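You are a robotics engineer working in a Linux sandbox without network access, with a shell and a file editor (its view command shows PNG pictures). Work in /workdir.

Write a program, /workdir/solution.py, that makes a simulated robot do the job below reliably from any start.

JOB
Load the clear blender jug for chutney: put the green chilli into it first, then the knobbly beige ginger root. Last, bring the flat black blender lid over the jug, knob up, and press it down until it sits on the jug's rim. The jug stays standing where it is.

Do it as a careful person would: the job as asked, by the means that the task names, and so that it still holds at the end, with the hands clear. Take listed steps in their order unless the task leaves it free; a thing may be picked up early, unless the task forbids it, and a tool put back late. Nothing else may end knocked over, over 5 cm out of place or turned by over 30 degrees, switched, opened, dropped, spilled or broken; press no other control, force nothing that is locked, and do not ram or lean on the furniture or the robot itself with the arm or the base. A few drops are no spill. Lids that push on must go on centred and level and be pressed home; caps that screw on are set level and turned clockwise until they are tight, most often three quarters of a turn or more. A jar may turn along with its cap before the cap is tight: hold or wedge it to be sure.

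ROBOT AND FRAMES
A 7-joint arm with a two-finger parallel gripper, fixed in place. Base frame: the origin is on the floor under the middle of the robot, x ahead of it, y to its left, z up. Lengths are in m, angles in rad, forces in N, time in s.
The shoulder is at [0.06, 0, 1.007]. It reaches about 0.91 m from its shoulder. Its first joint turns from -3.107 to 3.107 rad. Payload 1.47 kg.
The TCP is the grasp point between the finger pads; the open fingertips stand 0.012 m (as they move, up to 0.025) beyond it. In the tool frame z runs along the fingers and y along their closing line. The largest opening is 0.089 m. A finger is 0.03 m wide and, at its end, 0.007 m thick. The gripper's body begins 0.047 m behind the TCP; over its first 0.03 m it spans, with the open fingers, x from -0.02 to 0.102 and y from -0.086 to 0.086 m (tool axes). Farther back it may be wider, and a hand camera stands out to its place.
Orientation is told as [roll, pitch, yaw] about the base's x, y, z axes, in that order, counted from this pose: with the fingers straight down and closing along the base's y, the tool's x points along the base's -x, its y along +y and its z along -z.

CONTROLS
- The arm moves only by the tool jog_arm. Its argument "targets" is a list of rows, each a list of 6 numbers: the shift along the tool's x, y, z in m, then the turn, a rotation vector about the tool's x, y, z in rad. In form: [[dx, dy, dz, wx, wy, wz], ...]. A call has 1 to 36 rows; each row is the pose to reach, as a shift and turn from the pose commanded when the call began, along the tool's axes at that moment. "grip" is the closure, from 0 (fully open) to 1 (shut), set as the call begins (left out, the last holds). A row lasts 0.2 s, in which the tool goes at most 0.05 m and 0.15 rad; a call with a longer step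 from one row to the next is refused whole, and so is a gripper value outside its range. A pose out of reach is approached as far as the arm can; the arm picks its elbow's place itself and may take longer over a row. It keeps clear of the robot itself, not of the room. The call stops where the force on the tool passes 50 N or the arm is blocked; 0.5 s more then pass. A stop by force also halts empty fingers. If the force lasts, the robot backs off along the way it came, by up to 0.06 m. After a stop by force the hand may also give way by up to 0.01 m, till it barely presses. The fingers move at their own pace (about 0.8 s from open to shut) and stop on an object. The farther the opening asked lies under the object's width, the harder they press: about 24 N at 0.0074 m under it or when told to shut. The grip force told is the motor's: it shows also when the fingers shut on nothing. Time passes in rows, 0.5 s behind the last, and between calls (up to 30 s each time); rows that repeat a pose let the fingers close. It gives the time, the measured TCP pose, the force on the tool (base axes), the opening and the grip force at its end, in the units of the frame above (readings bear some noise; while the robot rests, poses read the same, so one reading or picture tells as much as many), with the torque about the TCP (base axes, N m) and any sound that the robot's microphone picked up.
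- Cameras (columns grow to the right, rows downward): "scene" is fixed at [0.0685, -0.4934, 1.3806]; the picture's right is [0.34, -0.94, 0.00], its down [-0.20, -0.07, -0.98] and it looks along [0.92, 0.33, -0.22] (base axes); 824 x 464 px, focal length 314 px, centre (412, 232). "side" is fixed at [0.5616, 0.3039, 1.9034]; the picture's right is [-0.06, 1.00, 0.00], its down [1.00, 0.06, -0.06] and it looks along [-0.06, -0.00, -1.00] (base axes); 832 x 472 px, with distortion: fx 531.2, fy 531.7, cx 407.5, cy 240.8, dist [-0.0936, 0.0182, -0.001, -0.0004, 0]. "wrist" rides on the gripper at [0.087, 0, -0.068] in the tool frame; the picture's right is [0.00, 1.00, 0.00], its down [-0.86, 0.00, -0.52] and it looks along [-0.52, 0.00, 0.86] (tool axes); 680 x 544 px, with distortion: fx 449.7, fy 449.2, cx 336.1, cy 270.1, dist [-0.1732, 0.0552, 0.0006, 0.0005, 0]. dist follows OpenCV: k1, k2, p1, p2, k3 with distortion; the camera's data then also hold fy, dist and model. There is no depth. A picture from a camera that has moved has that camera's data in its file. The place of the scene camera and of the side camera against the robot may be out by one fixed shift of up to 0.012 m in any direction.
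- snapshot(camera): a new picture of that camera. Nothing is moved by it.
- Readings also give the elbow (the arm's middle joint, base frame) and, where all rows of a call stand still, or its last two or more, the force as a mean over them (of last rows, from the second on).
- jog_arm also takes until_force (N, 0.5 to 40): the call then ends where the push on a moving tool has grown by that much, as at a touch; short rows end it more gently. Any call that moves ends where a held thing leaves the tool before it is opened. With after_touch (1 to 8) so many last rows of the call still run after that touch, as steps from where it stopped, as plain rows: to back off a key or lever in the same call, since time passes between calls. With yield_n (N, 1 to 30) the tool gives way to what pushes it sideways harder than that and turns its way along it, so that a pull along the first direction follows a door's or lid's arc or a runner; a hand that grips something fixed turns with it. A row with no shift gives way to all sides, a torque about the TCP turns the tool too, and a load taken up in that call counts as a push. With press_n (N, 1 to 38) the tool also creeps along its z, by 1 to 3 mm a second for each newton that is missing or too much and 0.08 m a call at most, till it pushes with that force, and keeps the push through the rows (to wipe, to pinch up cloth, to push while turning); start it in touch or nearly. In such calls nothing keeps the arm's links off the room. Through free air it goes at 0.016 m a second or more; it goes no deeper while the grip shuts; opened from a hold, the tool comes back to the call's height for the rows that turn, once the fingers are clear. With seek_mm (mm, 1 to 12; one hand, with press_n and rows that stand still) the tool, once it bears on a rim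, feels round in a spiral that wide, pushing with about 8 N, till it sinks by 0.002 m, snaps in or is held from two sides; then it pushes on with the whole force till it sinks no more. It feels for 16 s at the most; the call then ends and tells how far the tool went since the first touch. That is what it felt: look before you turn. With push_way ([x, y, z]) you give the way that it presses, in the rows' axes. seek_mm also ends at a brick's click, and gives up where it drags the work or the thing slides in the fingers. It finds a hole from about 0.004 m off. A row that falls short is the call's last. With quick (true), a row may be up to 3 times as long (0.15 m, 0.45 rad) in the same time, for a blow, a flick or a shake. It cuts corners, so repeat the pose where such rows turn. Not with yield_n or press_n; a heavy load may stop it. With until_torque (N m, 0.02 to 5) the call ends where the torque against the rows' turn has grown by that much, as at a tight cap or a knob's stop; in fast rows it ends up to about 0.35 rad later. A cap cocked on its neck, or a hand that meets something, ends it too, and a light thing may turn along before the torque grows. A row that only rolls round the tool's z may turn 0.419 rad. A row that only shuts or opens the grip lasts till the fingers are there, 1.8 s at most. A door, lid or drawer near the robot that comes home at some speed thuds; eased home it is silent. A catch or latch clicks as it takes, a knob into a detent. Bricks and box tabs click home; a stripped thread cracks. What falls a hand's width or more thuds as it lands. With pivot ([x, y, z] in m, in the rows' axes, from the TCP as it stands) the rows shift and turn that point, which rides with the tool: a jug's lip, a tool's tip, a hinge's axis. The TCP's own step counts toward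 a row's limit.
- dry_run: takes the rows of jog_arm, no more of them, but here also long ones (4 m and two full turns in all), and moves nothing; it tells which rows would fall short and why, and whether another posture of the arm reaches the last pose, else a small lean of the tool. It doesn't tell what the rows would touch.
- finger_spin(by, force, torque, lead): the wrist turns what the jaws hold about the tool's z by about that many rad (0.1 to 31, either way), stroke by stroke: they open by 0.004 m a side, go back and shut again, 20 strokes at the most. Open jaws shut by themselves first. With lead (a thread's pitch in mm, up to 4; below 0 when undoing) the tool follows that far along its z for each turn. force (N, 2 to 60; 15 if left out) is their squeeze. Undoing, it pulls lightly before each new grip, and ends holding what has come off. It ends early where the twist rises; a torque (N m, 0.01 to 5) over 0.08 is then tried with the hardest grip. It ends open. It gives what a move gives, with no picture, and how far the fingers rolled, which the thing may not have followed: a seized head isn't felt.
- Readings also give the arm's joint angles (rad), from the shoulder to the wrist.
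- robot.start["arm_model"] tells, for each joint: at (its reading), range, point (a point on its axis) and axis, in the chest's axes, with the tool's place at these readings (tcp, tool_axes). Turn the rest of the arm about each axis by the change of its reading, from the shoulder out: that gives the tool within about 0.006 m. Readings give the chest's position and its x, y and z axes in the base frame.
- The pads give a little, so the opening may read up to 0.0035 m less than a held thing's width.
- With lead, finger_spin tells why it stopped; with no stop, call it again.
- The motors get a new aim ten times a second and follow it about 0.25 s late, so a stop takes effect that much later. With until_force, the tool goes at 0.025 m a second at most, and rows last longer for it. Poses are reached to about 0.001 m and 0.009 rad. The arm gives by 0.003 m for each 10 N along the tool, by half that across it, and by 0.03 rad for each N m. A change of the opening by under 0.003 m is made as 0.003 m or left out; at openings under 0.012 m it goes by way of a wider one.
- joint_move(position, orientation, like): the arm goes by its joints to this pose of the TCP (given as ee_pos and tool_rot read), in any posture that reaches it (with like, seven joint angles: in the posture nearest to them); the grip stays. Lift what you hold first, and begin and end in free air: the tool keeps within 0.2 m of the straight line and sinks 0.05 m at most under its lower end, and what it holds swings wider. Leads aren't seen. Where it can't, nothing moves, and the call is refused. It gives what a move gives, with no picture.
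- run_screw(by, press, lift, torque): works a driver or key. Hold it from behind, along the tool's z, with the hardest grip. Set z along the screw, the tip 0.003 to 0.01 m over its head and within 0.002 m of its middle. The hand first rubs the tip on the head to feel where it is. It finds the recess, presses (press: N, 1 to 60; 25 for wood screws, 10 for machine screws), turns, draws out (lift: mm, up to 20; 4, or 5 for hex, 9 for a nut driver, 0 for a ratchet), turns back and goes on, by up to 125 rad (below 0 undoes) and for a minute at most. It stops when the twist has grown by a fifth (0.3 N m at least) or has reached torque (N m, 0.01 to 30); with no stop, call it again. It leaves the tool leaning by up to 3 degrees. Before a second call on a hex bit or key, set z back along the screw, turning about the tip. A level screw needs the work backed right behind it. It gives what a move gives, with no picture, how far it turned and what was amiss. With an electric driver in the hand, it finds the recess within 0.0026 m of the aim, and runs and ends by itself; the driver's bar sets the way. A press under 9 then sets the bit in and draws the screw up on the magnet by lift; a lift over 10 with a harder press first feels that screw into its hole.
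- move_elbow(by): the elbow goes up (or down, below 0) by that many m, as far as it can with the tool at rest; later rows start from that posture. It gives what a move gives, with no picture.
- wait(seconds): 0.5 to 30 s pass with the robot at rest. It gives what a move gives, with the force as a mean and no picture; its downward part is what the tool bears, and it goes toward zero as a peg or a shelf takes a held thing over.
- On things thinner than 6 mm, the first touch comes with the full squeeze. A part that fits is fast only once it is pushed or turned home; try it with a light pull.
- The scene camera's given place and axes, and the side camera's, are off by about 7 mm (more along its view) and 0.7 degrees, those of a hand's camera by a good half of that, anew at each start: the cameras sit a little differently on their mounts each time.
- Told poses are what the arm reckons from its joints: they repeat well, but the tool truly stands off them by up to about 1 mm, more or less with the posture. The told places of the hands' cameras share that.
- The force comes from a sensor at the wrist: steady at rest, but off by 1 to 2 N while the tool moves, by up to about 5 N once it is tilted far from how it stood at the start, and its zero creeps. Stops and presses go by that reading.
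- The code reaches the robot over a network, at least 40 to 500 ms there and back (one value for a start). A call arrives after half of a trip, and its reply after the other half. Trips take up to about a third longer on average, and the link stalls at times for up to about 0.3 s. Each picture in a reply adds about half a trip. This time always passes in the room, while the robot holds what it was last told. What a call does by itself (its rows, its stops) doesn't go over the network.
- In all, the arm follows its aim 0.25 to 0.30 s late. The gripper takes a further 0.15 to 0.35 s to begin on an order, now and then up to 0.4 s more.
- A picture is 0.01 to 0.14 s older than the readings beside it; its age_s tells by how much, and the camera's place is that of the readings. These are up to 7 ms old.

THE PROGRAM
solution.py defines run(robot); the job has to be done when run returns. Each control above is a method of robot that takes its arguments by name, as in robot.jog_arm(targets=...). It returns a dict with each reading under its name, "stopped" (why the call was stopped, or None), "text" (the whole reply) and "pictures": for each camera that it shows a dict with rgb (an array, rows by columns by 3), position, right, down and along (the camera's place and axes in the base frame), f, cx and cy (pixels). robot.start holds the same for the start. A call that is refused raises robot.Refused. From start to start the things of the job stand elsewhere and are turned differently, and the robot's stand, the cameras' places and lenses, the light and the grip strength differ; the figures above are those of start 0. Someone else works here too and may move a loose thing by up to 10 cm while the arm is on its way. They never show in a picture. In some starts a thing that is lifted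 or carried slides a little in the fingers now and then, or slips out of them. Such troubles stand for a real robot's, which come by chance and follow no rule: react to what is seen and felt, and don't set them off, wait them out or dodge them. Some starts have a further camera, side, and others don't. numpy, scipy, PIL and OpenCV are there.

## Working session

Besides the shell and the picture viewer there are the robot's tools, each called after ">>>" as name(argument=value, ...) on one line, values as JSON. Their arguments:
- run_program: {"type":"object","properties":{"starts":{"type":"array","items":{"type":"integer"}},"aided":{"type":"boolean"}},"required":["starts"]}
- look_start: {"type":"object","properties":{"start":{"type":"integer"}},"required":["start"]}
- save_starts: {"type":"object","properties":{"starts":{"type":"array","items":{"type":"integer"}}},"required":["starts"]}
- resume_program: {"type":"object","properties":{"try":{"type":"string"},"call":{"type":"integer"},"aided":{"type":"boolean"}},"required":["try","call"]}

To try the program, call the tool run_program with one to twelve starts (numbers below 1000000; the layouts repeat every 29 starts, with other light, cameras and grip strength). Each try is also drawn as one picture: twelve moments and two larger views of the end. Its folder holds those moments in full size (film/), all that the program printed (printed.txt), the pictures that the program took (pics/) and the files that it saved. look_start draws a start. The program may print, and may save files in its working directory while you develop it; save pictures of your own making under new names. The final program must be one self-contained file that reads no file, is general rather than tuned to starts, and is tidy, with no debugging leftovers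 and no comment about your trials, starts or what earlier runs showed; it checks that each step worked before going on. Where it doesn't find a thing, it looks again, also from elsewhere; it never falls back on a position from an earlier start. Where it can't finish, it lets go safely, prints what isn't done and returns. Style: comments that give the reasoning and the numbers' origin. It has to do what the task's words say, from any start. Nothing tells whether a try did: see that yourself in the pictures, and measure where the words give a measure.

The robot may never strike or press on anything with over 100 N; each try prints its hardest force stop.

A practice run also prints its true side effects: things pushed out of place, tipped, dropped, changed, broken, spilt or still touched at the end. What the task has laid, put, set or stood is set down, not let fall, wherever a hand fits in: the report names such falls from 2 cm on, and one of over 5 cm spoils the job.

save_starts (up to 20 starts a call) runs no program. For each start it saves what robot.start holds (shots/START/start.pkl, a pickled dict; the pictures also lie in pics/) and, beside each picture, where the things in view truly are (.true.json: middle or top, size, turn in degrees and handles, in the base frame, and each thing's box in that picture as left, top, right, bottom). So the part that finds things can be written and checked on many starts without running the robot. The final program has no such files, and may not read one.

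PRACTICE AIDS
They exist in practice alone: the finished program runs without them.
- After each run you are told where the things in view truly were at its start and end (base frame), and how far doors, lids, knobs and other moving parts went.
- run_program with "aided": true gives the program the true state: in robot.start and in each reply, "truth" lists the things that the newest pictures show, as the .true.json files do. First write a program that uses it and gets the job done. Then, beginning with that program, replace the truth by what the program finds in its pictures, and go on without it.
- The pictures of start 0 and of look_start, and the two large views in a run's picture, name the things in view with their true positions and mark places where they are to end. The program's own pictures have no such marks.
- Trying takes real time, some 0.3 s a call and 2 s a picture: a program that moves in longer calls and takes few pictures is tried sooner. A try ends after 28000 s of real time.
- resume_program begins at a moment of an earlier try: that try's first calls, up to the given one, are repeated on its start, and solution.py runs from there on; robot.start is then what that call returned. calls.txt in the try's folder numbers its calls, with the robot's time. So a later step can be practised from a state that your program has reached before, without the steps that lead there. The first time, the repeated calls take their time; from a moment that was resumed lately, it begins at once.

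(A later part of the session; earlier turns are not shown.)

```bash
cd /workdir; cat dev/wrap.py; ls runs; cat runs/010_start5/log.txt | cut -c1-260
```

```text
# ---- development wrapper
import pickle as _pk, traceback as _tb, builtins as _bi
_run = run
class _Rec:
    def __init__(s, r):
        s.r = r; s.start = r.start; s.Refused = r.Refused; s.log = []; s.truth = {}; s.n = 0; s.t = 0
        s.see(r.start)
    def see(s, rep):
        s.t = rep.get('time', s.t)
        for t in rep.get('truth') or []:
            if t['name'] in ('chilli', 'ginger root', 'blender lid', 'blender jug'):
                s.truth[t['name']] = t
    def __getattr__(s, name):
        def call(**kw):
            s.n += 1
            try: rep = getattr(s.r, name)(**kw)
            except s.r.Refused as e:
                s.log.append((name, kw, str(e))); s.f.write('%d %s REFUSED %s\n' % (s.n, name, e)); raise
            s.log.append((name, kw, rep)); s.see(rep)
            k = {a: (len(b) if a == 'targets' else b) for a, b in kw.items() if a not in ('like', 'push_way', 'camera', 'position', 'orientation')}
            tr = ' '.join('%s%s/%s/%s' % (t['name'].split()[-1][:3] if t['name'] != 'ginger root' else 'gin', t['centre'], t['yaw'], t['tilt']) for t in rep.get('truth') or [] if t['name'] in s.truth) if name == 'snapshot' else ''
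            txt = '' if name == 'snapshot' else rep['text'][:200] if name == 'dry_run' else '%s %s %s F%s gap %s q%s %s %s' % (rep['time'], rep['ee_pos'], rep['tool_rot'], rep['force'], rep['finger_gap'], [round(x, 1) for x in rep['joint angles']], (rep['stopped'] or '')[:110], rep.get('heard', ''))
            s.f.write(('%d %s %s %s %s' % (s.n, name[:4], k or '', txt, tr)).replace(', ', ',') + '\n'); s.f.flush()
            return rep
        return call
def run(robot):
    global print
    rec = _Rec(robot); rec.f = open('log.txt', 'w')
    def print(*a):
        rec.f.write('>>> ' + ' '.join(map(str, a)) + '\n')
        if str(a[0]).startswith(('done', 'stopped')): _bi.print(*a)
    try: _run(rec)
    except Exception:
        rec.f.write(_tb.format_exc()); raise
    finally:
        rec.f.close(); _pk.dump(dict(start=robot.start, log=rec.log), open('rec.pkl', 'wb'))
003_start0
004_start5
005_start5
006_start1
006_start13
006_start15
006_start3
007_start29
007_start31
007_start33
007_start34
007_start35
007_start36
007_start37
007_start38
007_start39
007_start40
007_start41
007_start43
009_start2
010_start5
x008_start2
1 jog_ {'targets': 1,'grip': 0.0} 0.8 [0.2954,0.124,1.262] [0.0,0.0,0.0] F[0.0,0.0,0.0] gap 0.0888 q[1.2,-0.5,-0.4,1.6,-0.2,2.0,-2.4]   
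2 join  4.3 [0.0213,0.4785,1.2267] [0.002,0.619,-1.492] F[0.3,-0.4,0.1] gap 0.0888 q[1.6,-0.4,0.0,1.9,0.0,1.0,-0.0]   
3 snap   chi[0.409,0.226,0.81]/-8.0/0 jug[0.403,0.462,0.903]/134.0/0 gin[0.271,0.354,0.814]/-85.0/0 lid[0.648,0.023,0.819]/92.0/0
4 join  6.5 [0.2108,0.4555,1.2267] [0.002,0.62,-1.888] F[0.0,-1.0,0.3] gap 0.0888 q[1.3,-0.4,-0.0,1.9,-0.0,1.0,0.0]   
5 snap   chi[0.409,0.226,0.81]/-8.0/0 jug[0.403,0.462,0.903]/134.0/0 gin[0.271,0.354,0.814]/-85.0/0 lid[0.648,0.023,0.819]/92.0/0
6 join  8.2 [0.394,0.3442,1.227] [-0.003,0.619,-2.34] F[0.1,-1.1,0.4] gap 0.0888 q[0.8,-0.4,0.0,1.9,0.0,1.0,-0.0]   
7 snap   chi[0.409,0.226,0.81]/-8.0/0 jug[0.403,0.462,0.903]/134.0/0 gin[0.271,0.354,0.814]/-85.0/0 lid[0.648,0.023,0.819]/92.0/0
8 join  10.5 [0.5107,0.1657,1.2272] [-0.002,0.623,-2.789] F[-0.2,-0.9,0.3] gap 0.0888 q[0.3,-0.4,0.0,1.9,0.0,1.0,-0.0]   
9 snap   chi[0.409,0.226,0.81]/-8.0/0 jug[0.403,0.462,0.903]/134.0/0 gin[0.271,0.354,0.814]/-85.0/0 lid[0.648,0.023,0.819]/92.0/0
10 join  12.3 [0.5371,-0.0485,1.2273] [-0.002,0.614,3.042] F[-0.3,-1.0,0.0] gap 0.0888 q[-0.1,-0.4,-0.0,1.9,0.0,1.0,-0.0]   
11 snap   chi[0.409,0.226,0.81]/-8.0/0 jug[0.403,0.462,0.903]/134.0/0 gin[0.271,0.354,0.814]/-85.0/0 lid[0.648,0.023,0.819]/92.0/0
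12 jog_ {'targets': 14} 16.8 [0.558,0.1531,1.1415] [-0.005,0.106,1.939] F[-0.1,0.1,0.0] gap 0.0888 q[-0.0,0.2,0.5,1.3,-0.2,1.6,1.6]   
13 snap   chi[0.409,0.226,0.81]/-8.0/0 jug[0.403,0.462,0.903]/134.0/0 gin[0.271,0.354,0.814]/-85.0/0 lid[0.648,0.023,0.819]/92.0/0
14 jog_ {'targets': 22} 22.0 [0.3735,0.2153,1.1419] [0.002,0.897,-2.541] F[0.3,-1.3,0.2] gap 0.0888 q[0.6,-1.0,-0.0,2.7,-0.1,0.5,0.0]   
15 snap   chi[0.409,0.226,0.81]/-8.0/0 jug[0.403,0.462,0.903]/134.0/0 gin[0.271,0.354,0.814]/-85.0/0 lid[0.648,0.023,0.819]/92.0/0
16 jog_ {'targets': 23} 27.5 [0.3503,0.4065,1.1431] [0.004,0.099,-0.693] F[-0.2,-0.3,0.0] gap 0.0888 q[1.4,0.1,-0.6,1.4,0.2,1.6,-1.6]   
17 snap   chi[0.409,0.226,0.81]/-8.0/0 jug[0.403,0.462,0.903]/134.0/0 gin[0.271,0.354,0.814]/-85.0/0 lid[0.648,0.023,0.819]/92.0/0
18 jog_ {'targets': 1,'grip': 0.0} 41.4 [0.3503,0.4062,1.1432] [0.004,0.101,-0.695] F[-0.3,-0.3,0.1] gap 0.0888 q[1.4,0.1,-0.6,1.4,0.2,1.6,-1.6]   
19 jog_ {'targets': 20} 46.1 [0.3727,0.2015,1.0996] [-0.001,0.485,-2.569] F[0.2,-0.9,0.6] gap 0.0888 q[0.9,-0.8,-0.2,2.5,-0.2,1.0,0.2]   
20 snap   chi[0.409,0.226,0.81]/-8.0/0 jug[0.403,0.462,0.903]/134.0/0 gin[0.271,0.354,0.814]/-85.0/0 lid[0.648,0.023,0.819]/92.0/0
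21 dry_ {'targets': 6} every row is in reach 
22 jog_ {'targets': 1,'grip': 0.5302170255617679} 48.7 [0.3728,0.2017,1.0999] [-0.001,0.485,-2.568] F[0.3,-0.7,0.5] gap 0.042 q[0.9,-0.8,-0.2,2.5,-0.2,1.0,0.2]   
23 jog_ {'targets': 11} 51.6 [0.4102,0.2263,0.8783] [0.002,-0.002,2.995] F[0.1,-0.3,0.0] gap 0.042 q[0.7,-0.0,-0.2,2.4,-0.0,0.8,0.7]   
24 snap   chi[0.409,0.226,0.81]/-8.0/0 jug[0.403,0.462,0.903]/134.0/0 gin[0.271,0.354,0.814]/-85.0/0 lid[0.648,0.023,0.819]/92.0/0
25 jog_ {'targets': 17,'until_force': 3.5} 55.9 [0.4106,0.2264,0.8283] [0.004,-0.002,2.995] F[0.1,0.1,0.1] gap 0.042 q[0.7,0.1,-0.2,2.4,0.0,0.7,0.7]   
26 snap   chi[0.409,0.226,0.81]/-8.0/0 jug[0.403,0.462,0.903]/134.0/0 gin[0.271,0.354,0.814]/-85.0/0 lid[0.648,0.023,0.819]/92.0/0
27 jog_ {'targets': 1,'grip': 1.0} 57.5 [0.4107,0.2265,0.8287] [0.002,-0.002,2.995] F[0.0,0.1,0.2] gap 0.0144 q[0.7,0.1,-0.2,2.4,0.0,0.7,0.7]   
28 jog_ {'targets': 3} 58.8 [0.4101,0.2261,0.8785] [-0.002,0.003,2.988] F[0.2,0.0,-0.2] gap 0.0144 q[0.7,-0.1,-0.2,2.4,-0.0,0.8,0.7]   
29 dry_ {'targets': 9} every row is in reach 
30 jog_ {'targets': 32} 66.1 [0.4117,0.4356,1.0854] [-0.002,0.751,-2.248] F[0.0,-1.2,0.1] gap 0.0144 q[1.0,-0.2,-0.1,2.2,-0.1,0.3,0.0]   
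31 snap   chi[0.419,0.444,1.07]/51.0/43 jug[0.403,0.462,0.903]/134.0/0 gin[0.271,0.354,0.814]/-85.0/0 lid[0.648,0.023,0.819]/92.0/0
32 snap   chi[0.419,0.444,1.071]/51.0/43 jug[0.403,0.462,0.903]/134.0/0 gin[0.271,0.354,0.814]/-85.0/0 lid[0.648,0.023,0.819]/92.0/0
>>> held 0.7840909090909091
33 jog_ {'targets': 23,'until_force': 3.5} 71.9 [0.4124,0.4355,0.9951] [0.0,0.747,-2.256] F[0.4,-0.9,0.2] gap 0.0144 q[1.0,-0.1,-0.1,2.4,-0.1,0.1,0.1]   
34 jog_ {'targets': 1,'grip': 0.6584269662921348} 73.1 [0.4124,0.4355,0.9952] [0.0,0.747,-2.256] F[0.1,-0.9,0.4] gap 0.03 q[1.0,-0.1,-0.1,2.4,-0.1,0.1,0.1]  thud 
35 jog_ {'targets': 4} 74.6 [0.4128,0.4366,1.0863] [0.0,0.747,-2.256] F[0.0,-1.1,0.5] gap 0.03 q[1.0,-0.2,-0.1,2.2,-0.1,0.3,0.0]   
36 jog_ {'targets': 1,'grip': 0.0} 76.4 [0.4127,0.4367,1.086] [0.0,0.747,-2.25] F[0.0,-0.9,0.5] gap 0.0888 q[1.0,-0.2,-0.1,2.2,-0.0,0.3,0.0]   
37 jog_ {'targets': 4} 77.9 [0.3915,0.4081,1.1408] [-0.002,0.485,-2.255] F[0.1,-0.9,-0.2] gap 0.0888 q[1.1,-0.2,-0.2,1.9,-0.0,0.9,0.0]   
38 snap   chi[0.426,0.453,0.853]/77.0/145 jug[0.403,0.462,0.903]/134.0/0 gin[0.271,0.354,0.814]/-85.0/0 lid[0.648,0.023,0.819]/92.0/0
>>> the chilli is in the jug
39 jog_ {'targets': 1,'grip': 0.0} 79.0 [0.391,0.4077,1.1405] [-0.002,0.485,-2.255] F[-0.1,-1.1,-0.1] gap 0.0888 q[1.1,-0.2,-0.2,1.9,-0.0,0.9,0.0]   
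40 jog_ {'targets': 6} 80.8 [0.2465,0.311,1.0998] [0.005,0.48,-2.112] F[0.1,-0.6,0.0] gap 0.0888 q[1.1,-0.8,-0.1,2.5,-0.1,1.0,0.1]   
41 snap   chi[0.426,0.453,0.853]/77.0/145 jug[0.403,0.462,0.903]/134.0/0 gin[0.271,0.354,0.814]/-85.0/0 lid[0.648,0.023,0.819]/92.0/0
42 dry_ {'targets': 6} every row is in reach 
43 jog_ {'targets': 1,'grip': 0.008275743725287388} 82.3 [0.2469,0.3112,1.1001] [0.004,0.48,-2.113] F[0.2,-0.6,0.2] gap 0.0888 q[1.1,-0.8,-0.1,2.5,-0.1,1.0,0.1]   
44 jog_ {'targets': 12} 85.3 [0.2715,0.3506,0.8721] [-0.003,0.001,-1.318] F[0.2,0.1,0.4] gap 0.0888 q[1.3,-0.1,-0.3,2.4,-0.0,0.8,-0.8]   
45 snap   chi[0.426,0.453,0.853]/77.0/145 jug[0.403,0.462,0.903]/134.0/0 gin[0.268,0.417,0.814]/-101.0/0 lid[0.648,0.023,0.819]/92.0/0
>>> the ginger isn't where it was
46 jog_ {'targets': 1,'grip': 0.0} 86.4 [0.2715,0.3504,0.8723] [-0.003,0.001,-1.318] F[0.3,-0.3,0.2] gap 0.0888 q[1.3,-0.1,-0.3,2.4,-0.0,0.8,-0.8]   
47 jog_ {'targets': 12} 89.5 [0.246,0.3099,1.1003] [-0.002,0.487,-2.112] F[0.1,-0.8,0.2] gap 0.0888 q[1.1,-0.8,-0.1,2.5,-0.1,1.0,0.1]   
48 snap   chi[0.426,0.453,0.853]/77.0/145 jug[0.403,0.462,0.903]/134.0/0 gin[0.268,0.417,0.814]/-101.0/0 lid[0.648,0.023,0.819]/92.0/0
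49 jog_ {'targets': 3} 91.0 [0.2475,0.3717,1.1003] [0.002,0.484,-2.035] F[0.1,-0.5,0.2] gap 0.0888 q[1.2,-0.6,-0.0,2.4,-0.0,0.9,0.0]   
50 snap   chi[0.426,0.453,0.853]/77.0/145 jug[0.403,0.462,0.903]/134.0/0 gin[0.268,0.417,0.814]/-101.0/0 lid[0.648,0.023,0.819]/92.0/0
51 dry_ {'targets': 4} every row is in reach 
52 jog_ {'targets': 1,'grip': 0.016787831352049642} 92.4 [0.2475,0.3717,1.1002] [0.002,0.485,-2.037] F[0.3,-0.7,0.2] gap 0.0888 q[1.2,-0.6,-0.0,2.4,-0.0,0.9,0.0]   
53 jog_ {'targets': 7} 94.5 [0.267,0.4061,0.8739] [0.0,0.152,-1.828] F[0.0,-0.3,0.3] gap 0.0888 q[1.2,-0.0,-0.1,2.4,0.1,0.6,-0.3]   
54 snap   chi[0.426,0.453,0.853]/77.0/145 jug[0.403,0.462,0.903]/134.0/0 gin[0.268,0.417,0.814]/-101.0/0 lid[0.648,0.023,0.819]/92.0/0
55 jog_ {'targets': 17,'until_force': 3.5} 98.8 [0.268,0.4144,0.8251] [0.0,0.152,-1.828] F[0.3,-0.4,0.3] gap 0.0888 q[1.2,0.1,-0.1,2.4,0.1,0.5,-0.3]   
56 snap   chi[0.426,0.453,0.853]/77.0/145 jug[0.403,0.462,0.903]/134.0/0 gin[0.268,0.417,0.814]/-101.0/0 lid[0.648,0.023,0.819]/92.0/0
57 jog_ {'targets': 1,'grip': 1.0} 101.0 [0.2679,0.4141,0.8254] [-0.002,0.148,-1.827] F[-0.2,-0.7,2.8] gap 0.066 q[1.2,0.1,-0.1,2.4,0.1,0.5,-0.3]   
58 jog_ {'targets': 3} 102.2 [0.2656,0.4069,0.8738] [-0.002,0.147,-1.827] F[0.0,-0.2,-0.9] gap 0.066 q[1.2,-0.0,-0.1,2.4,0.1,0.6,-0.3]   
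59 dry_ {'targets': 6} every row is in reach 
60 jog_ {'targets': 19} 107.0 [0.4119,0.4416,1.0594] [0.002,0.502,-2.249] F[-0.1,-0.5,-0.5] gap 0.066 q[1.1,-0.1,-0.2,2.0,-0.0,0.7,0.0]   
61 jog_ {'targets': 2} 108.0 [0.4127,0.441,1.0579] [0.002,0.502,-2.249] F[0.0,-0.5,-0.7] gap 0.066 q[1.1,-0.1,-0.2,2.0,-0.0,0.7,0.0]   
62 snap   chi[0.426,0.453,0.853]/77.0/145 jug[0.403,0.462,0.903]/134.0/0 gin[0.417,0.447,1.048]/-125.0/20 lid[0.648,0.023,0.819]/92.0/0
63 snap   chi[0.426,0.453,0.853]/77.0/145 jug[0.403,0.462,0.903]/134.0/0 gin[0.417,0.447,1.048]/-125.0/20 lid[0.648,0.023,0.819]/92.0/0
>>> held 0.9912790697674418
64 jog_ {'targets': 12,'until_force': 3.5} 111.6 [0.4137,0.4412,1.0136] [0.002,0.496,-2.255] F[-0.1,-0.7,-0.7] gap 0.066 q[1.1,-0.0,-0.2,2.1,-0.0,0.5,0.0]   
65 jog_ {'targets': 1,'grip': 0.0786516853932584} 112.8 [0.4137,0.4413,1.0136] [0.002,0.496,-2.255] F[0.1,-0.5,0.2] gap 0.0824 q[1.1,-0.0,-0.2,2.1,-0.0,0.5,0.0]   
66 jog_ {'targets': 3} 114.0 [0.4134,0.4405,1.0585] [0.002,0.494,-2.255] F[0.0,-0.8,0.0] gap 0.0824 q[1.1,-0.1,-0.2,2.0,-0.0,0.7,0.0]   
67 jog_ {'targets': 1,'grip': 0.0} 115.1 [0.4134,0.4406,1.0586] [0.002,0.496,-2.255] F[0.2,-0.6,0.0] gap 0.0888 q[1.1,-0.1,-0.2,2.0,-0.0,0.7,0.0]   
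68 jog_ {'targets': 4} 116.6 [0.3924,0.408,1.1413] [-0.005,0.485,-2.25] F[0.0,-0.7,0.2] gap 0.0888 q[1.1,-0.2,-0.2,1.9,-0.1,0.9,0.0]   
69 snap   chi[0.445,0.441,0.856]/59.0/137 jug[0.403,0.462,0.903]/134.0/0 gin[0.408,0.447,0.849]/-100.0/33 lid[0.648,0.023,0.819]/92.0/0
>>> the ginger is in the jug
70 jog_ {'targets': 13} 120.1 [0.6006,0.0197,1.1] [0.007,0.484,-3.102] F[-0.4,-0.5,0.1] gap 0.0888 q[0.7,-0.2,-0.6,2.0,-0.2,0.8,0.1]   
71 snap   chi[0.445,0.441,0.856]/59.0/137 jug[0.403,0.462,0.903]/134.0/0 gin[0.408,0.447,0.849]/-100.0/33 lid[0.648,0.023,0.819]/92.0/0
72 dry_ {'targets': 4} every row is in reach 
73 jog_ {'targets': 1,'grip': 0.2359550561797752} 122.2 [0.6004,0.0202,1.1001] [0.007,0.484,-3.1] F[-0.2,-0.5,0.1] gap 0.068 q[0.7,-0.2,-0.6,2.0,-0.2,0.8,0.1]   
74 jog_ {'targets': 7} 124.2 [0.6477,0.0231,0.9029] [-0.006,0.1,-3.105] F[-0.2,0.0,-0.4] gap 0.068 q[0.6,0.5,-0.6,1.7,0.3,0.9,-0.2]   
75 snap   chi[0.445,0.441,0.856]/59.0/137 jug[0.403,0.462,0.903]/134.0/0 gin[0.408,0.447,0.849]/-100.0/33 lid[0.648,0.023,0.819]/92.0/0
76 jog_ {'targets': 2} 125.5 [0.6482,0.0225,0.8681] [0.0,0.1,-3.105] F[0.1,-0.1,-0.2] gap 0.068 q[0.5,0.5,-0.6,1.8,0.4,0.9,-0.2]   
77 jog_ {'targets': 17,'until_force': 3.5} 129.8 [0.6485,0.0225,0.8454] [0.0,0.1,-3.105] F[-0.4,-0.3,0.5] gap 0.068 q[0.5,0.5,-0.6,1.8,0.4,0.8,-0.2] stopped in row 17: the force on the tool changed by as much as was asked; the commanded pose now lies on the r 
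>>> lid touch True -0.0029170582829554093
78 jog_ {'targets': 2} 130.9 [0.6487,0.0229,0.8495] [0.0,0.101,-3.105] F[0.2,-0.3,0.2] gap 0.068 q[0.5,0.5,-0.6,1.8,0.4,0.8,-0.2]   
79 jog_ {'targets': 1,'grip': 1.0} 132.9 [0.6487,0.0228,0.8495] [0.0,0.101,-3.105] F[0.0,-0.4,0.2] gap 0.052 q[0.5,0.5,-0.6,1.8,0.4,0.8,-0.2]   
80 snap   chi[0.445,0.441,0.856]/59.0/137 jug[0.403,0.462,0.903]/134.0/0 gin[0.408,0.447,0.849]/-100.0/33 lid[0.648,0.023,0.819]/92.0/0
>>> held lid [0.6495 0.0223 0.8021] [ 0.    -0.007  1.   ] 0.78 [-0.004   0.0006  0.0472]
81 jog_ {'targets': 4} 135.1 [0.6478,0.023,0.8993] [0.0,0.101,-3.105] F[0.0,-0.2,-0.8] gap 0.052 q[0.6,0.5,-0.6,1.8,0.3,0.9,-0.2]   
82 jog_ {'targets': 27} 141.2 [0.3367,0.342,1.0884] [0.009,0.102,-2.253] F[0.1,-0.3,-0.9] gap 0.052 q[1.1,-0.2,-0.2,1.9,-0.0,1.3,0.0]   
83 snap   chi[0.445,0.441,0.856]/59.0/137 jug[0.403,0.462,0.903]/134.0/0 gin[0.408,0.447,0.849]/-100.0/33 lid[0.336,0.341,1.058]/141.0/1
84 jog_ {'targets': 7} 143.5 [0.4187,0.4432,1.0646] [0.009,0.102,-2.253] F[0.2,-0.2,-0.8] gap 0.052 q[1.0,0.2,-0.2,1.5,0.0,1.3,-0.0]   
85 snap   chi[0.445,0.441,0.856]/59.0/137 jug[0.403,0.462,0.903]/134.0/0 gin[0.408,0.447,0.849]/-100.0/33 lid[0.418,0.442,1.035]/140.0/1
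>>> held lid [0.4197 0.4426 1.0172] [-0.002  0.007  1.   ] 0.74 [-0.0046  0.0007  0.0472]
86 jog_ {'targets': 2} 145.4 [0.4194,0.4438,1.0592] [0.0,0.099,-2.255] F[0.0,-0.3,-0.9] gap 0.052 q[1.0,0.2,-0.2,1.5,0.0,1.3,-0.0]   
87 jog_ {'targets': 13,'until_force': 3.5} 148.3 [0.4196,0.4438,1.0422] [0.0,0.106,-2.246] F[0.1,-0.5,0.6] gap 0.052 q[1.0,0.2,-0.2,1.6,0.0,1.2,-0.0] stopped in row 12: the force on the tool changed by as much as was asked; the commanded pose now lies on the r
>>> lid stop True [1.54150418e-04 1.74828717e-05 8.58946301e-04]
88 jog_ {'targets': 8,'press_n': 15.0} 150.6 [0.4201,0.4443,1.0422] [0.0,0.115,-2.246] F[-3.0,-3.9,14.0] gap 0.052 q[1.0,0.2,-0.1,1.6,0.0,1.2,-0.0]   
>>> pressed [0.00065415 0.00051748 0.00085895] [-3.0, -3.9, 14.0]
89 jog_ {'targets': 1,'grip': 0.2359550561797752} 152.7 [0.4205,0.4444,1.042] [0.0,0.115,-2.246] F[0.3,-0.5,0.3] gap 0.068 q[1.0,0.2,-0.1,1.6,0.0,1.2,-0.0]   
90 jog_ {'targets': 3} 153.9 [0.4202,0.4442,1.0708] [0.0,0.108,-2.246] F[0.2,0.0,0.1] gap 0.068 q[1.0,0.2,-0.1,1.5,0.0,1.3,-0.0]   
91 jog_ {'targets': 1,'grip': 0.0} 155.4 [0.4202,0.4442,1.0709] [0.0,0.108,-2.246] F[0.1,0.0,0.0] gap 0.0888 q[1.0,0.2,-0.1,1.5,0.0,1.3,-0.0]   
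92 jog_ {'targets': 5} 157.0 [0.3907,0.4081,1.1494] [0.0,0.483,-2.251] F[0.3,-0.7,0.1] gap 0.0888 q[1.0,-0.2,-0.1,1.9,-0.0,0.9,0.0]   
93 snap   chi[0.445,0.441,0.856]/59.0/137 jug[0.403,0.462,0.903]/134.0/0 gin[0.408,0.447,0.849]/-100.0/33 lid[0.42,0.444,1.012]/141.0/0
94 jog_ {'targets': 5} 158.9 [0.3454,0.3526,1.1411] [0.009,0.922,-2.255] F[0.1,-1.2,0.5] gap 0.0888 q[1.0,-0.7,-0.1,2.6,-0.1,0.3,0.1]   
95 snap   chi[0.445,0.441,0.856]/59.0/137 jug[0.403,0.462,0.903]/134.0/0 gin[0.408,0.447,0.849]/-100.0/33 lid[0.42,0.444,1.012]/141.0/0
>>> lid on jug [0.0007 0.0003 0.0002] [-0.001  0.037  0.999] 0.7
>>> the lid sits on the jug's rim
>>> done: the chilli and the ginger are in the jug and its lid is on
```

```bash
cd /workdir; sed -n 294,610p dev/core.py
```

```text
    """Places where the worktop's speckle is the same in two views, so nothing tall stands there."""
    grid, speckle = plan_grid(centre, 0.7, 0.0015), []
    for view in views:
        plan, valid = view.plan(view.log, grid, top)
        fine = cv2.GaussianBlur(plan, (0, 0), 0.7) - cv2.GaussianBlur(plan, (0, 0), 3)
        speckle.append(fine / np.sqrt(cv2.GaussianBlur(fine * fine, (0, 0), 4) + 0.004 ** 2) * valid)
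    alike = np.zeros(grid.shape[:2], np.float32)
    for a, b in itertools.combinations(speckle, 2):
        alike = np.maximum(alike, cv2.GaussianBlur(a * b, (0, 0), 7))
    # Bare worktop correlates by about 0.8, anything else by under 0.4.
    return grid[ndimage.binary_opening(alike > 0.5, iterations=6)]


def ring_match(views, rings, feet, normals=None, blur=0):
    """For each foot: the summed edge agreement along the rings, and how many views' worth of them
    was visible."""
    feet = np.atleast_2d(feet)
    normals = np.broadcast_to(UP if normals is None else normals, feet.shape)
    total, seen, whole = np.zeros(len(feet)), np.zeros(len(feet)), sum(ring[2] for ring in rings)
    for (radius, height, weight), view in itertools.product(rings, views):
        pixels = view.project(circles(feet, normals, radius, height))
        tangents = np.roll(pixels, -1, 1) - np.roll(pixels, 1, 1)
        total += weight / whole * view.agreement(pixels, tangents, blur).mean(1)
        seen += weight / whole * view.sees(pixels).mean(1)
    return total, seen


def ring_refine(views, rings, foot):
    """The best foot within 4 mm on the same level, its match (0.6 to 0.8 for the thing itself,
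    under 0.35 for anything else) and the share of the rings seen."""
    feet = foot + np.mgrid[-10:11, -10:11, 0:1].reshape(3, -1).T * 0.0004
    total, seen = ring_match(views, rings, feet)
    weight, best = np.maximum(total - 0.75 * total.max(), 0) + 1e-12, total.argmax()
    # The added 0.1 keeps a scrap of a ring from passing for the whole thing.
    return weight @ feet / weight.sum(), total[best] / (seen[best] + 0.1), seen[best]


def ring_search(views, rings, centre, half):
    """The foot of the upright thing with these rings on the centre's level, or None."""
    cell = 0.0015                               # about a pixel from the survey's height
    grid = plan_grid(centre, half + 0.075, cell)
    total, seen = np.zeros((2,) + grid.shape[:2], np.float32)
    for radius, height, weight in rings:
        size = int(radius / cell) + 2
        y, x = np.mgrid[-size:size + 1, -size:size + 1].astype(np.float32)
        square = x * x + y * y + 1e-6
        ring = np.exp(-0.5 * ((np.sqrt(square) - radius / cell) / 0.6) ** 2)
        ring *= weight / sum(r[2] for r in rings) / ring.sum()
        sums = np.zeros((3,) + grid.shape[:2], np.float32)
        for view in views:
            plan, valid = view.plan(view.log, grid, centre[2] + height)
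            sums += np.array([*edge_field(plan, 0.015, valid), valid], np.float32)
        parts = [cv2.filter2D(part, -1, ring * kernel, borderType=cv2.BORDER_CONSTANT)
                 for part, kernel in zip(sums, ((x * x - y * y) / square, 2 * x * y / square, 1))]
        total, seen = total + parts[0] + parts[1], seen + parts[2]
    score, found = total / (seen + 0.5), []
    for _ in range(3):
        row, column = np.unravel_index(score.argmax(), score.shape)
        foot, match, share = ring_refine(views, rings, np.r_[grid[row, column], centre[2]])
        if match > 0.42:
            found.append((match * share / (share + 0.5), foot))
        cv2.circle(score, (int(column), int(row)), 12, -1, -1)
    return max(found, key=lambda f: f[0])[1] if found else None


def handle_direction(views, foot):
    """The compass direction in which both flanks of the handle's tube show best."""
    angles = np.radians(np.arange(0, 360, 2.0))
    line = handle_line(foot, angles)
    along = np.gradient(line, axis=1)
    total, seen = 0, 0
    for view, side in itertools.product(views, (-1, 1)):
        across = np.cross(along, line - view.at)
        flank = line + side * HANDLE_TUBE * across / np.linalg.norm(across, axis=-1, keepdims=True)
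        pixels = view.project(flank)
        total = total + view.agreement(pixels, view.project(flank + along) - pixels).mean(1)
        seen = seen + view.sees(pixels).mean(1)
    return angles[np.argmax(total / (seen + 1))]


def fit_lid(views, foot, normal, shift, tilt):
    """The lid's foot, normal and match near a guess that may be off by so much shift and tilt.

    A random search that narrows in on the best matches, first in blurred pictures, where an edge
    draws from farther off.
    """
    random = np.random.default_rng(0)
    u = np.cross(normal, [0.6, 0.8, 0.0])
    u /= np.linalg.norm(u)
    sideways = np.array([u, np.cross(normal, u)])
    # The lid is varied about the middle of its edge, so that shift and tilt hardly mix.
    edge = LID_RINGS[0][1]

    def lids(x):
        normals = normal + x[:, 3:] @ sideways
        normals /= np.linalg.norm(normals, axis=1, keepdims=True)
        return foot + edge * (normal - normals) + x[:, :3], normals

    spread = np.array([shift] * 3 + [tilt] * 2) / 2
    mean, cover = np.zeros(5), np.diag(spread ** 2)
    for blur in (4, 4, 4, 2, 2, 2, 0, 0, 0, 0, 0):
        x = random.multivariate_normal(mean, cover, 1500)
        total, seen = ring_match(views, LID_RINGS, *lids(x), blur)
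        best = x[np.argsort(-total / (seen + 0.1))[:40]]
        mean, cover = best.mean(0), 2.5 * np.cov(best.T) + np.diag((spread / 200) ** 2)
    feet, normals = lids(mean[None])
    total, seen = ring_match(views, LID_RINGS, feet, normals)
    return feet[0], normals[0], total[0] / (seen[0] + 0.1)


def worktop_colour(views):
    """The colour of the dark grey that fills most of the pictures; it shows the colour cast."""
    pixels = np.vstack([v.rgb[::4, ::4][v.free[::4, ::4]] for v in views]).astype(np.float32)
    dark = pixels[pixels.mean(1) < np.percentile(pixels.mean(1), 60)]
    return np.median(dark, axis=0) + 1


def food_mask(view, name, grey):
    """Pixels of the food's colour.  Without the cast, red : green : blue is about 0.5 : 1 : 0.37
    on the chilli and 1.2 : 1 : 0.64 on the ginger; the bounds lie halfway to grey and to wood."""
    red, green, blue = cv2.split(cv2.GaussianBlur(view.rgb, (0, 0), 0.8) / (grey / grey.mean()) + 2)
    if name == "chilli":
        return (green > 1.18 * red) & (green > 1.3 * blue) & (green > 22)
    return (red > 1.38 * blue) & (green > 1.22 * blue) & (red > 1.04 * green) & (red < 1.42 * green) & (red > 60)


def food_blobs(view, name, grey):
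    """The outlines, in pixels, of the patches that have the food's colour."""
    mask = (food_mask(view, name, grey) & view.free).astype(np.uint8)
    mask = cv2.morphologyEx(mask, cv2.MORPH_CLOSE, np.ones((3, 3), np.uint8))
    blobs = []
    for outline in cv2.findContours(mask, cv2.RETR_EXTERNAL, cv2.CHAIN_APPROX_NONE)[0]:
        if cv2.contourArea(outline) < 150:
            continue
        inside = cv2.drawContours(np.zeros_like(mask), [outline], 0, 1, -1) > 0
        # The ginger is twice as bright as the worktop or more; oil has its hue but is dark.
        if name == "chilli" or np.median(view.rgb[inside, 0]) > 1.9 * grey[0]:
            blobs.append(outline[:, 0].astype(float))
    return blobs


class Food:
    """A food's outline on the level of its middle, from its outline in a view."""

    def __init__(self, name, view, pixels, z):
        self.name, self.view, self.pixels = name, view, pixels
        self.outline = view.on_level(pixels, z)
        moments = cv2.moments((self.outline[:, :2] * 1000).astype(np.float32))
        self.area = max(moments["m00"], 1e-6) / 1e6
        self.middle = np.array([moments["m10"] / self.area / 1e9, moments["m01"] / self.area / 1e9, z])
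        self.angle = 0.5 * np.arctan2(2 * moments["mu11"], moments["mu20"] - moments["mu02"])
        self.length = np.ptp(self.outline @ compass(self.angle))
        self.whole = all(view.sees(pixels + step).all() for step in itertools.product((-3, 3), repeat=2))

    def likeness(self):
        """1 at the food's own size, 0.6 at a quarter more or less area or a sixth in length."""
        own = FOODS[self.name]
        off = np.log(self.area / own["area"]) / 0.25, np.log(self.length / own["length"] + 1e-6) / 0.17
        return np.exp(-0.5 * np.square(off).sum())

    def core(self):
        """Points at least 2 mm inside the outline: they show the food's colour from any side."""
        polygon = (self.outline[:, :2] * 1000).astype(np.float32)
        grid = plan_grid(self.middle, 0.07, 0.003).reshape(-1, 2)
        grid = grid[[cv2.pointPolygonTest(polygon, tuple(1000 * p), True) > 2 for p in grid]]
        return np.c_[grid, np.full(len(grid), self.middle[2])]


def find_food(views, name, grey, top, near=None):
    """The food on the worktop that most views agree on, as the view from most nearly above shows
    it, or None.  Things of its colour at other heights don't line up between the views."""
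    z = top + FOODS[name]["thick"] / 2
    found = [Food(name, view, pixels, z) for view in views for pixels in food_blobs(view, name, grey)]
    found = [f for f in found if f.likeness() > 0.02 and (near is None or np.linalg.norm(f.middle - near) < 0.2)]
    groups = [[g for g in found if np.linalg.norm(g.middle - f.middle) < 0.025] for f in found]
    group = max(groups, key=lambda foods: sum(f.likeness() for f in foods), default=[])
    if sum(f.likeness() for f in group) < 0.1:
        return None
    return max(group, key=lambda f: f.whole + 0.5 * f.likeness() - 3 * np.linalg.norm((f.view.at - f.middle)[:2]))


def coverage(view, name, grey, points):
    """The share of the visible points that show the food's colour."""
    pixels = view.project(points)
    pixels = pixels[view.sees(pixels)]
    return view.read(food_mask(view, name, grey), pixels).mean() if len(pixels) >= 5 else 0.0


def low_clutter(food, grey):
    """Places near the food where something else lies: strongly coloured, or thin and bright."""
    view = food.view
    grid = plan_grid(food.middle, 0.09, 0.002)
    plan, valid = view.plan(view.rgb, grid, food.middle[2] + 0.008)
    plan = plan / (grey / grey.mean()) + 4
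    light = cv2.GaussianBlur(plan.mean(2), (0, 0), 0.8)
    coloured = plan.max(2) > 1.6 * plan.min(2)
    glinting = light > 1.9 * ndimage.grey_opening(light, size=9)
    own = view.plan(food_mask(view, food.name, grey).astype(np.float32), grid, food.middle[2] + 0.008)[0] > 0.2
    return grid[(coloured | glinting) & valid & ~ndimage.binary_dilation(own, iterations=3)]


def grips_on(food):
    """Ways to pinch the food, best first: (cost, middle, direction across the pads, width).

    A good pinch touches at two points that face each other, well inside the 0.03 m wide pads,
    on a line through the food's middle of mass.
    """
    grips = []
    for turn, slide in itertools.product(np.linspace(-0.5, 0.5, 11), np.linspace(-0.036, 0.036, 19)):
        along, across = compass(food.angle + turn), compass(food.angle + turn + np.pi / 2)
        x, y = (food.outline - food.middle) @ along - slide, (food.outline - food.middle) @ across
        under = abs(x) < 0.016
        if under.sum() < 8:
            continue
        x, y = x[under], y[under]
        left, right = x[y > y.max() - 0.0012], x[y < y.min() + 0.0012]
        width = np.ptp(y)
        skew = max(left.min() - right.max(), right.min() - left.max(), 0) / width
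        outermost = max(abs(left).min(), abs(right).min())
        if 0.012 < width < FULL_GAP - 0.012:
            # A thin food is swung square to the pads, so only a thick one may be taken askew.
            askew = abs(turn) * (0.5 if width > 0.04 else 4)
            cost = abs(slide) / 0.02 + 4 * skew + max(outermost - 0.007, 0) / 0.008 + askew
            grips.append((cost, food.middle + slide * along + across * (y.max() + y.min()) / 2, food.angle + turn, width))
    return sorted(grips, key=lambda grip: grip[0])


# ==== The arm ====================================================================================

class Arm:
    """Moves the hand through poses and keeps its last readings."""

    def __init__(self, robot):
        self.robot = robot
        model = robot.start["arm_model"]
        joints, tcp, along = np.array(model["point"]), np.array(model["tcp"]), np.array(model["axis"][6])
        chest = np.array(robot.start["chest axes"]).T
        self.shoulder = robot.start["chest position"] + chest @ joints[1]
        self.span = np.linalg.norm(joints[3] - joints[1]) + np.linalg.norm(joints[5] - joints[3])
        self.wrist_back = (tcp - joints[5]) @ along
        self.wrist_aside = np.linalg.norm(tcp - joints[5] - self.wrist_back * along)
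        self.note(robot.start)

    def note(self, reply):
        roll, lean, yaw = reply["tool_rot"]
        self.pose = np.r_[reply["ee_pos"], roll, lean, self.heading_at(reply["ee_pos"], yaw - np.pi)]
        self.gap, self.reply = reply["finger_gap"], reply
        return reply

    def bearing(self, point):
        return np.arctan2(point[1] - self.shoulder[1], point[0] - self.shoulder[0])

    def distance(self, points):
        return np.linalg.norm(np.asarray(points)[..., :2] - self.shoulder[:2], axis=-1)

    def heading_at(self, point, heading):
        """The last joint is in the middle of its range when the camera faces away from the robot,
        so headings are counted within half a turn of that."""
        return self.bearing(point) + wrap(heading - self.bearing(point))

    def around(self, bearing, distance, z, lean, turn=0.0):
        x, y, _ = self.shoulder + distance * compass(bearing)
        return np.array([x, y, z, 0, lean, bearing + turn])

    def wrists(self, poses):
        """Where the wrist joint is when it lies as near to the shoulder as it can."""
        along = axes_of(poses)[..., 2]
        back = poses[..., :3] - self.wrist_back * along
        inward = self.shoulder - back
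        inward = inward - along * (inward * along).sum(-1, keepdims=True)
        return back + self.wrist_aside * inward / np.linalg.norm(inward, axis=-1, keepdims=True)

    def spare_reach(self, poses):
        """How far the arm is from being stretched, or folded to under 0.28 m."""
        length = np.linalg.norm(self.wrists(poses) - self.shoulder, axis=-1)
        return np.minimum(self.span - length, length - 0.28)

    def rows(self, poses):
        tool = axes_of(self.pose)
        turns = Rotation.from_matrix(tool.T @ axes_of(poses)).as_rotvec()
        return np.c_[(poses[:, :3] - self.pose[:3]) @ tool, turns].tolist()

    def can_follow(self, way):
        reply = self.robot.dry_run(targets=self.rows(steps([self.pose, *way], 0.1, 0.3)[:36]))
        return "row" not in str(reply.get("would fall short", "")).split("(")[0]

    def follow(self, way, gently=False):
        """Go through these poses in free air."""
        poses = steps([self.pose, *way], *((0.025, 0.08) if gently else (0.04, 0.125)))
        poses = np.vstack([poses, poses[-1]])       # a row to settle in, so that pictures are sharp
        for start in range(0, len(poses), 36):
            self.note(self.robot.jog_arm(targets=self.rows(poses[start:start + 36])))
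            if self.reply["stopped"]:
                raise Setback("a move was stopped: " + self.reply["stopped"])
        if self.misses(way[-1], 0.012):
            raise Setback("the arm fell short of a pose")

    def misses(self, pose, limit):
        turn = Rotation.from_matrix(axes_of(self.pose).T @ axes_of(pose)).magnitude()
        return np.linalg.norm(self.pose[:3] - pose[:3]) > limit or turn > 10 * limit

    def settle(self, pose):
        """Take out what a long move leaves over: its rows count from a pose known to 0.009 rad."""
        for _ in range(2):
            if self.misses(pose, 0.0012):
                self.follow([pose])

    def feel(self, pose, step=0.003):
        """Creep to the pose; True if something was touched on the way.  The arm stops 0.25 s late,
        so at 3 mm a row it presses 4 mm, or about 12 N, past a touch."""
        poses = steps([self.pose, pose], step, 0.03)
        for start in range(0, len(poses), 36):
            if self.note(self.robot.jog_arm(targets=self.rows(poses[start:start + 36]), until_force=TOUCH))["stopped"]:
                return True
        return False

    def press_down(self, force):
```

```bash
cd /workdir; sed -n 610,912p dev/core.py
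```

```text
    def press_down(self, force):
        way = (axes_of(self.pose).T @ -UP).tolist()
        return self.note(self.robot.jog_arm(targets=[[0.0] * 6] * 8, press_n=force, push_way=way))

    def set_gap(self, gap):
        self.note(self.robot.jog_arm(targets=[[0.0] * 6], grip=float(np.clip(1 - gap / FULL_GAP, 0, 1))))

    def swing_to(self, pose):
        """Go to a pose by the joints, into the posture with the elbow up and the wrist unwound."""
        like = [float(self.bearing(pose)), -0.2, 0.0, 1.8, 0.0, 1.0, float(self.bearing(pose) - pose[5])]
        orientation = [float(pose[3]), float(pose[4]), float(wrap(pose[5] + np.pi))]
        try:
            self.note(self.robot.joint_move(position=pose[:3].tolist(), orientation=orientation, like=like))
        except self.robot.Refused:
            self.follow([pose])


# ==== The job ====================================================================================

class Job:
    def __init__(self, robot):
        self.robot, self.arm = robot, Arm(robot)
        self.mount = np.zeros(6)
        self.top = self.grey = None     # the worktop's height and colour
        self.bare = None                # bearings, and how far out the bare worktop goes at each
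        self.jug = self.handle = None   # the jug's foot, and the direction of its handle
        self.places = {}                # where the loose things were last seen
        self.load = None                # spheres of the held thing, in the tool frame
        self.taken_at = None            # the pose and the opening with which it was taken

    # ---- Moving clear of things -----------------------------------------------------------------

    def spheres(self, poses, gap):
        """The hand, its load and the wrist joint at these poses: middles and radii."""
        poses = np.atleast_2d(poses)
        body = hand_spheres(gap) if self.load is None else np.vstack([hand_spheres(gap), self.load])
        middles = poses[:, None, :3] + body[:, :3] @ axes_of(poses).transpose(0, 2, 1)
        return np.concatenate([middles, self.arm.wrists(poses)[:, None]], 1), np.r_[body[:, 3], 0.07]

    def room(self, poses, gap, hollow=False, lid=True):
        """Per pose, the clearance from the jug and the lid.  A hollow jug may be reached into."""
        points, radii = self.spheres(poses, gap)
        if self.jug is None:
            return points[..., 2].min(1) - (self.top + JUG_HEIGHT)
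        local = points - self.jug
        out = np.hypot(local[..., 0], local[..., 1]) - np.interp(local[..., 2], *JUG_WALL)
        out = abs(out + 0.002) - 0.002 if hollow else out
        clear = beside_and_over(out, local[..., 2] - JUG_HEIGHT)
        for point in handle_line(self.jug, self.handle, 14):
            clear = np.minimum(clear, np.linalg.norm(points - point, axis=-1) - HANDLE_TUBE - 0.002)
        if lid and "lid" in self.places:
            local = points - self.places["lid"]
            out = np.hypot(local[..., 0], local[..., 1]) - LID_RADIUS
            clear = np.minimum(clear, beside_and_over(out, local[..., 2] - LID_HEIGHT))
        return (clear - radii).min(1)

    def overreach(self, poses, gap):
        """Per pose, how far the hand goes past the bare worktop, lower than the 0.17 m to which a
        stove with its pans stands."""
        points, radii = self.spheres(poses, gap)
        bearings = np.arctan2(points[..., 1] - self.arm.shoulder[1], points[..., 0] - self.arm.shoulder[0])
        past = self.arm.distance(points) + radii - np.interp(bearings, *self.bare)
        return np.maximum(np.minimum(past, self.top + 0.17 + radii - points[..., 2]), 0).max(1)

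    def lifted(self, pose):
        """The pose raised until all of the hand and its load passes over the jug, and drawn in as
        far as the arm's reach asks."""
        points, radii = self.spheres(pose, self.arm.gap)
        pose = moved(pose, UP * max(self.top + JUG_HEIGHT + 0.04 - (points[0, :, 2] - radii).min(), 0))
        while self.arm.spare_reach(pose) < 0.006 and self.arm.distance(pose) > 0.55:
            pose = moved(pose, -0.005 * compass(self.arm.bearing(pose)))
        return pose

    def route(self, start, goal):
        """The simplest way that keeps 0.03 m from the jug, or as far as its own ends do."""
        back, ahead = (moved(pose, -0.08 * axes_of(pose)[:, 2]) for pose in (start, goal))
        ways = [[goal], [self.lifted(start), goal], [self.lifted(goal), goal],
                [self.lifted(start), self.lifted(goal), goal],
                [back, self.lifted(back), goal], [self.lifted(start), self.lifted(ahead), ahead, goal],
                [back, self.lifted(back), self.lifted(ahead), ahead, goal]]
        wanted = min(0.03, self.room(np.array([start, goal]), self.arm.gap).min() - 0.002)
        rated = []
        for way in ways:
            poses = steps([start, *way], 0.01, 0.05)
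            if self.arm.spare_reach(poses).min() > min(0.003, self.arm.spare_reach(start)):
                rated.append((min(self.room(poses, self.arm.gap).min(), wanted), -len(rated), way))
                if rated[-1][0] >= wanted:
                    break
        if not rated or max(rated)[0] < min(wanted, 0.005):
            return None
        return max(rated)[2]

    def go(self, goal):
        way = self.route(self.arm.pose, goal)
        if way is None:
            raise Setback("there is no clear way for the hand")
        self.arm.follow(way, gently=self.load is not None)
        self.check_hold()

    def check_hold(self):
        """Fingers that lose their load shut, and no load is thinner than 6 mm."""
        if self.load is not None and self.arm.gap < 0.006:
            self.load = None
            raise Setback("the load slipped out of the fingers")

    # ---- Looking --------------------------------------------------------------------------------

    def snap(self, hide_load=True):
        view = View(self.robot.snapshot(camera="wrist")["pictures"]["wrist"], self.arm.pose, self.arm.gap, self.mount)
        if self.load is not None and hide_load:
            grown = np.vstack([self.load[:, :3] + step * self.load[:, 3:] for step in np.vstack([np.eye(3), -np.eye(3)])])
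            view.hide(self.arm.pose[:3] + grown @ axes_of(self.arm.pose).T)
        return view

    def look_at(self, point, back=0.0, aside=0.0, height=0.40):
        """A view of a point from so high over the worktop, so far toward the robot and to the left.
        From 0.40 m the fingertips stay 0.07 m over the jug.  The point is put a little above the
        picture's middle, where the fingers don't cover it."""
        bearing = self.arm.bearing(point)
        back = max(back, self.arm.distance(point) - 0.75)
        eye = np.r_[point[:2], self.top + height] - back * compass(bearing) + aside * compass(bearing + np.pi / 2)
        lean = CAMERA_TILT + np.arctan2(back, eye[2] - point[2]) - 0.06
        pose = np.r_[eye, 0, lean, bearing]
        self.go(moved(pose, -axes_of(pose) @ CAMERA))
        return self.snap()

    def sweep(self, bearings, lean=0.62):
        """Pictures along an arc at the height at which the hand starts; from there each takes in
        0.8 by 0.6 m of a worktop, the outer half of the arm's reach."""
        views = []
        for bearing in bearings:
            self.arm.swing_to(self.arm.around(bearing, 0.48, self.arm.shoulder[2] + 0.22, lean))
            views.append(self.snap())
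        return views

    def survey(self):
        """Calibrate the camera, map the worktop and find the jug, the lid and the foods."""
        arm, low = self.arm, self.arm.shoulder[2] + 0.135
        arm.set_gap(FULL_GAP)
        views = self.sweep((1.65, 1.25, 0.8, 0.35, -0.1))
        # Views from three other sides tell a turn of the camera's mount from a shift.
        for pose in (arm.around(0.3, 0.52, low, 0.1, -1.5), arm.around(0.6, 0.38, low, 0.9),
                     arm.around(0.95, 0.5, low, 0.1, 1.5)):
            arm.follow([pose])
            views.append(self.snap())
        self.mount, self.top = calibrate(views)
        for view in views:
            view.remount(self.mount)
        self.grey = worktop_colour(views)
        middle = np.mean([view.at for view in views], axis=0)
        self.map_worktop(bare_worktop(views, self.top, middle))
        for name in ("jug", "lid", *FOODS):
            place = self.spot(name, views)
            if place is not None:
                self.places[name] = place
        if "jug" in self.places:
            self.jug = self.places.pop("jug")
            self.handle = handle_direction(views, self.jug)
        else:
            self.find_jug()

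    def map_worktop(self, bare):
        sectors = np.rint(self.arm.bearing(bare.T) / 0.02).astype(int)
        known = np.unique(sectors)
        if len(known) < 10:
            raise Setback("no bare worktop shows in the pictures")
        far = [self.arm.distance(bare[sectors == k]).max() for k in known]
        self.bare = known * 0.02, ndimage.median_filter(far, 5)

    def spot(self, name, views):
        """Where these views show the thing on the worktop, or None."""
        if name in FOODS:
            food = find_food(views, name, self.grey, self.top)
            return food and food.middle
        eyes = np.array([view.at[:2] for view in views])
        middle = np.r_[(eyes.min(0) + eyes.max(0)) / 2, self.top]
        return ring_search(views, JUG_RINGS if name == "jug" else LID_RINGS, middle, np.ptp(eyes, axis=0).max() / 2 + 0.3)

    def search(self, name):
        """Look for a lost thing, first where the job's things lie, then all round and farther out."""
        print("looking for the", name)
        self.arm.follow([self.lifted(self.arm.pose)])
        for bearings, lean in (((-0.2, 0.2, 0.6, 1.0, 1.4, 1.8), 0.62), (np.linspace(2.0, -1.2, 9), 0.8)):
            place = self.spot(name, self.sweep(bearings, lean))
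            if place is not None:
                return place
        raise GiveUp("the %s is nowhere to be seen" % name)

    def find_jug(self):
        """Find the jug and its handle anew, from three sides."""
        near, self.jug = self.jug, None
        for _ in range(2):
            near = self.search("jug") if near is None else near
            views = [self.look_at(near, back, aside, 0.46) for back, aside in ((0, 0), (0.1, 0.1), (0.1, -0.1))]
            near = ring_search(views, JUG_RINGS, near, 0.2)
            if near is not None:
                self.jug, self.handle = near, handle_direction(views, near)
                return
        raise Setback("the jug doesn't show from close by")

    def check_jug(self, view, refine=False):
        """Make sure that the jug stands where it was, if the view shows enough of it.  Returns
        whether it does."""
        foot, match, share = ring_refine([view], JUG_RINGS, self.jug)
        if share < 0.25 or match > 0.27:
            if refine and share > 0.5 and match > 0.4:
                self.jug = foot
            return True
        foot = ring_search([view], JUG_RINGS, self.jug, 0.15)
        if foot is not None and np.linalg.norm(foot - self.jug) < 0.005:
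            return True
        print("the jug isn't where it was")
        self.jug = self.jug if foot is None else foot
        self.arm.follow([self.lifted(self.arm.pose)], gently=True)
        self.find_jug()
        return False

    # ---- The foods ------------------------------------------------------------------------------

    def locate_food(self, name):
        """The food as a view from right above shows it."""
        place, backs = self.places.pop(name, None), [0.0, 0.0, 0.0, 0.12]
        for back in backs:
            place = self.search(name) if place is None else place
            view = self.look_at(place, back)
            if not self.check_jug(view):
                continue
            food = find_food([view], name, self.grey, self.top, place)
            if food is None:
                place = None
                continue
            self.places[name] = food.middle
            if food.whole and np.linalg.norm(food.middle - place) < 0.05:
                return food
            place = food.middle
        raise Setback("the %s doesn't show whole from above" % name)

    def plan_grasps(self, food):
        """Grasps, best first: (pose, opening, width).  Upright ones hold best; the hand leans only
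        to reach far out or to keep clear of the jug and of whatever else is near."""
        clutter, ground = low_clutter(food, self.grey), food.middle[2] - FOODS[food.name]["thick"] / 2
        options = []
        for cost, middle, angle, width in grips_on(food)[:14]:
            gap = min(width + 0.02, FULL_GAP)
            # A roll lifts one fingertip; by more than 8 mm and it would pass over the food's side.
            rolls = [r for r in np.linspace(-0.45, 0.45, 7) if width * abs(np.sin(r)) < 0.008]
            poses = np.array([np.r_[middle, roll, lean, self.arm.heading_at(middle, angle + flip)] for roll, lean, flip
                              in itertools.product(rolls, np.linspace(-0.45, 0.6, 8), (0, np.pi))])
            tools = axes_of(poses)
            # A leaning pad reaches lowest near one corner, so that part of it takes the food.
            poses[:, :3] += tools[:, :, 0] * np.clip(poses[:, 4:5] * 0.02, -0.008, 0.008)
            corners = np.array([(x, side * (g / 2 + 0.007), tip_reach(g)) for g in (gap, width)
                                for x in (-0.015, 0.015) for side in (-1, 1)])
            # The fingertips end 2.5 mm over the worktop, whose height is known to 2 mm.
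            spare = poses[:, 2] + (tools[:, 2] @ corners.T).min(1) - (ground + 0.0025)
            poses[:, :3] -= tools[:, :, 2] * (spare / tools[:, 2, 2])[:, None]
            above = np.c_[poses[:, :3] - 0.05 * tools[:, :, 2], poses[:, 3:]]
            room = np.minimum(self.room(poses, gap), self.room(above, gap))
            reach = np.minimum(self.arm.spare_reach(poses), self.arm.spare_reach(above))
            turn = abs(poses[:, 5] - self.arm.bearing(middle))
            costs = (cost + 8 * poses[:, 4] ** 2 + 12 * poses[:, 3] ** 2 + 0.2 * turn + 3 * np.maximum(turn - 2.3, 0)
                     + np.maximum(0.025 - room, 0) / 0.006 + np.maximum(0.02 - reach, 0) / 0.01
                     + self.overreach(poses, gap) / 0.01 + self.on_clutter(poses, gap, clutter, ground) / 0.003)
            options += [(c, pose, gap, width) for c, pose in zip(costs[(room > 0.004) & (reach > 0.004) & (turn < 2.9)],
                                                                 poses[(room > 0.004) & (reach > 0.004) & (turn < 2.9)])]
        return [option[1:] for option in sorted(options, key=lambda option: option[0])]

    def on_clutter(self, poses, gap, clutter, ground):
        """Per pose, how far the fingers come within 3 mm of utensils, taken to be 0.03 m high."""
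        if not len(clutter):
            return 0.0
        points, radii = self.spheres(poses, gap)
        low = (points[..., 2] - radii < ground + 0.03)
        near = np.full(low.shape, 1.0)
        near[low] = np.linalg.norm(points[low][:, None, :2] - clutter, axis=-1).min(1)
        return np.maximum(0.003 + radii - near, 0).max(1)

    def choose(self, options, above):
        """The first option whose pose, and the pose above it, the arm finds it can follow to."""
        for option in options[:25]:
            way = self.route(self.arm.pose, above(option[0]))
            if way is not None and self.arm.can_follow([*way, option[0]]):
                return option
        raise Setback("no pose for the hand is both clear and within reach")

    def take_food(self, name, tried):
        """Pick the food up.  tried lists the grasps that failed on it as it lies; returns its core
        in the tool frame."""
        arm = self.arm
        arm.set_gap(FULL_GAP)
        food = self.locate_food(name)
        core = food.core()

        def above(pose):
            return moved(pose, -0.05 * axes_of(pose)[:, 2])

        options = self.plan_grasps(food)
        options.sort(key=lambda option: sum(np.linalg.norm(option[0][:3] - t[:3]) < 0.007 for t in tried))
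        pose, gap, width = self.choose(options, above)
        arm.set_gap(gap)
        self.go(above(pose))
        arm.settle(above(pose))
        if coverage(self.snap(), name, self.grey, core) < 0.75:
```

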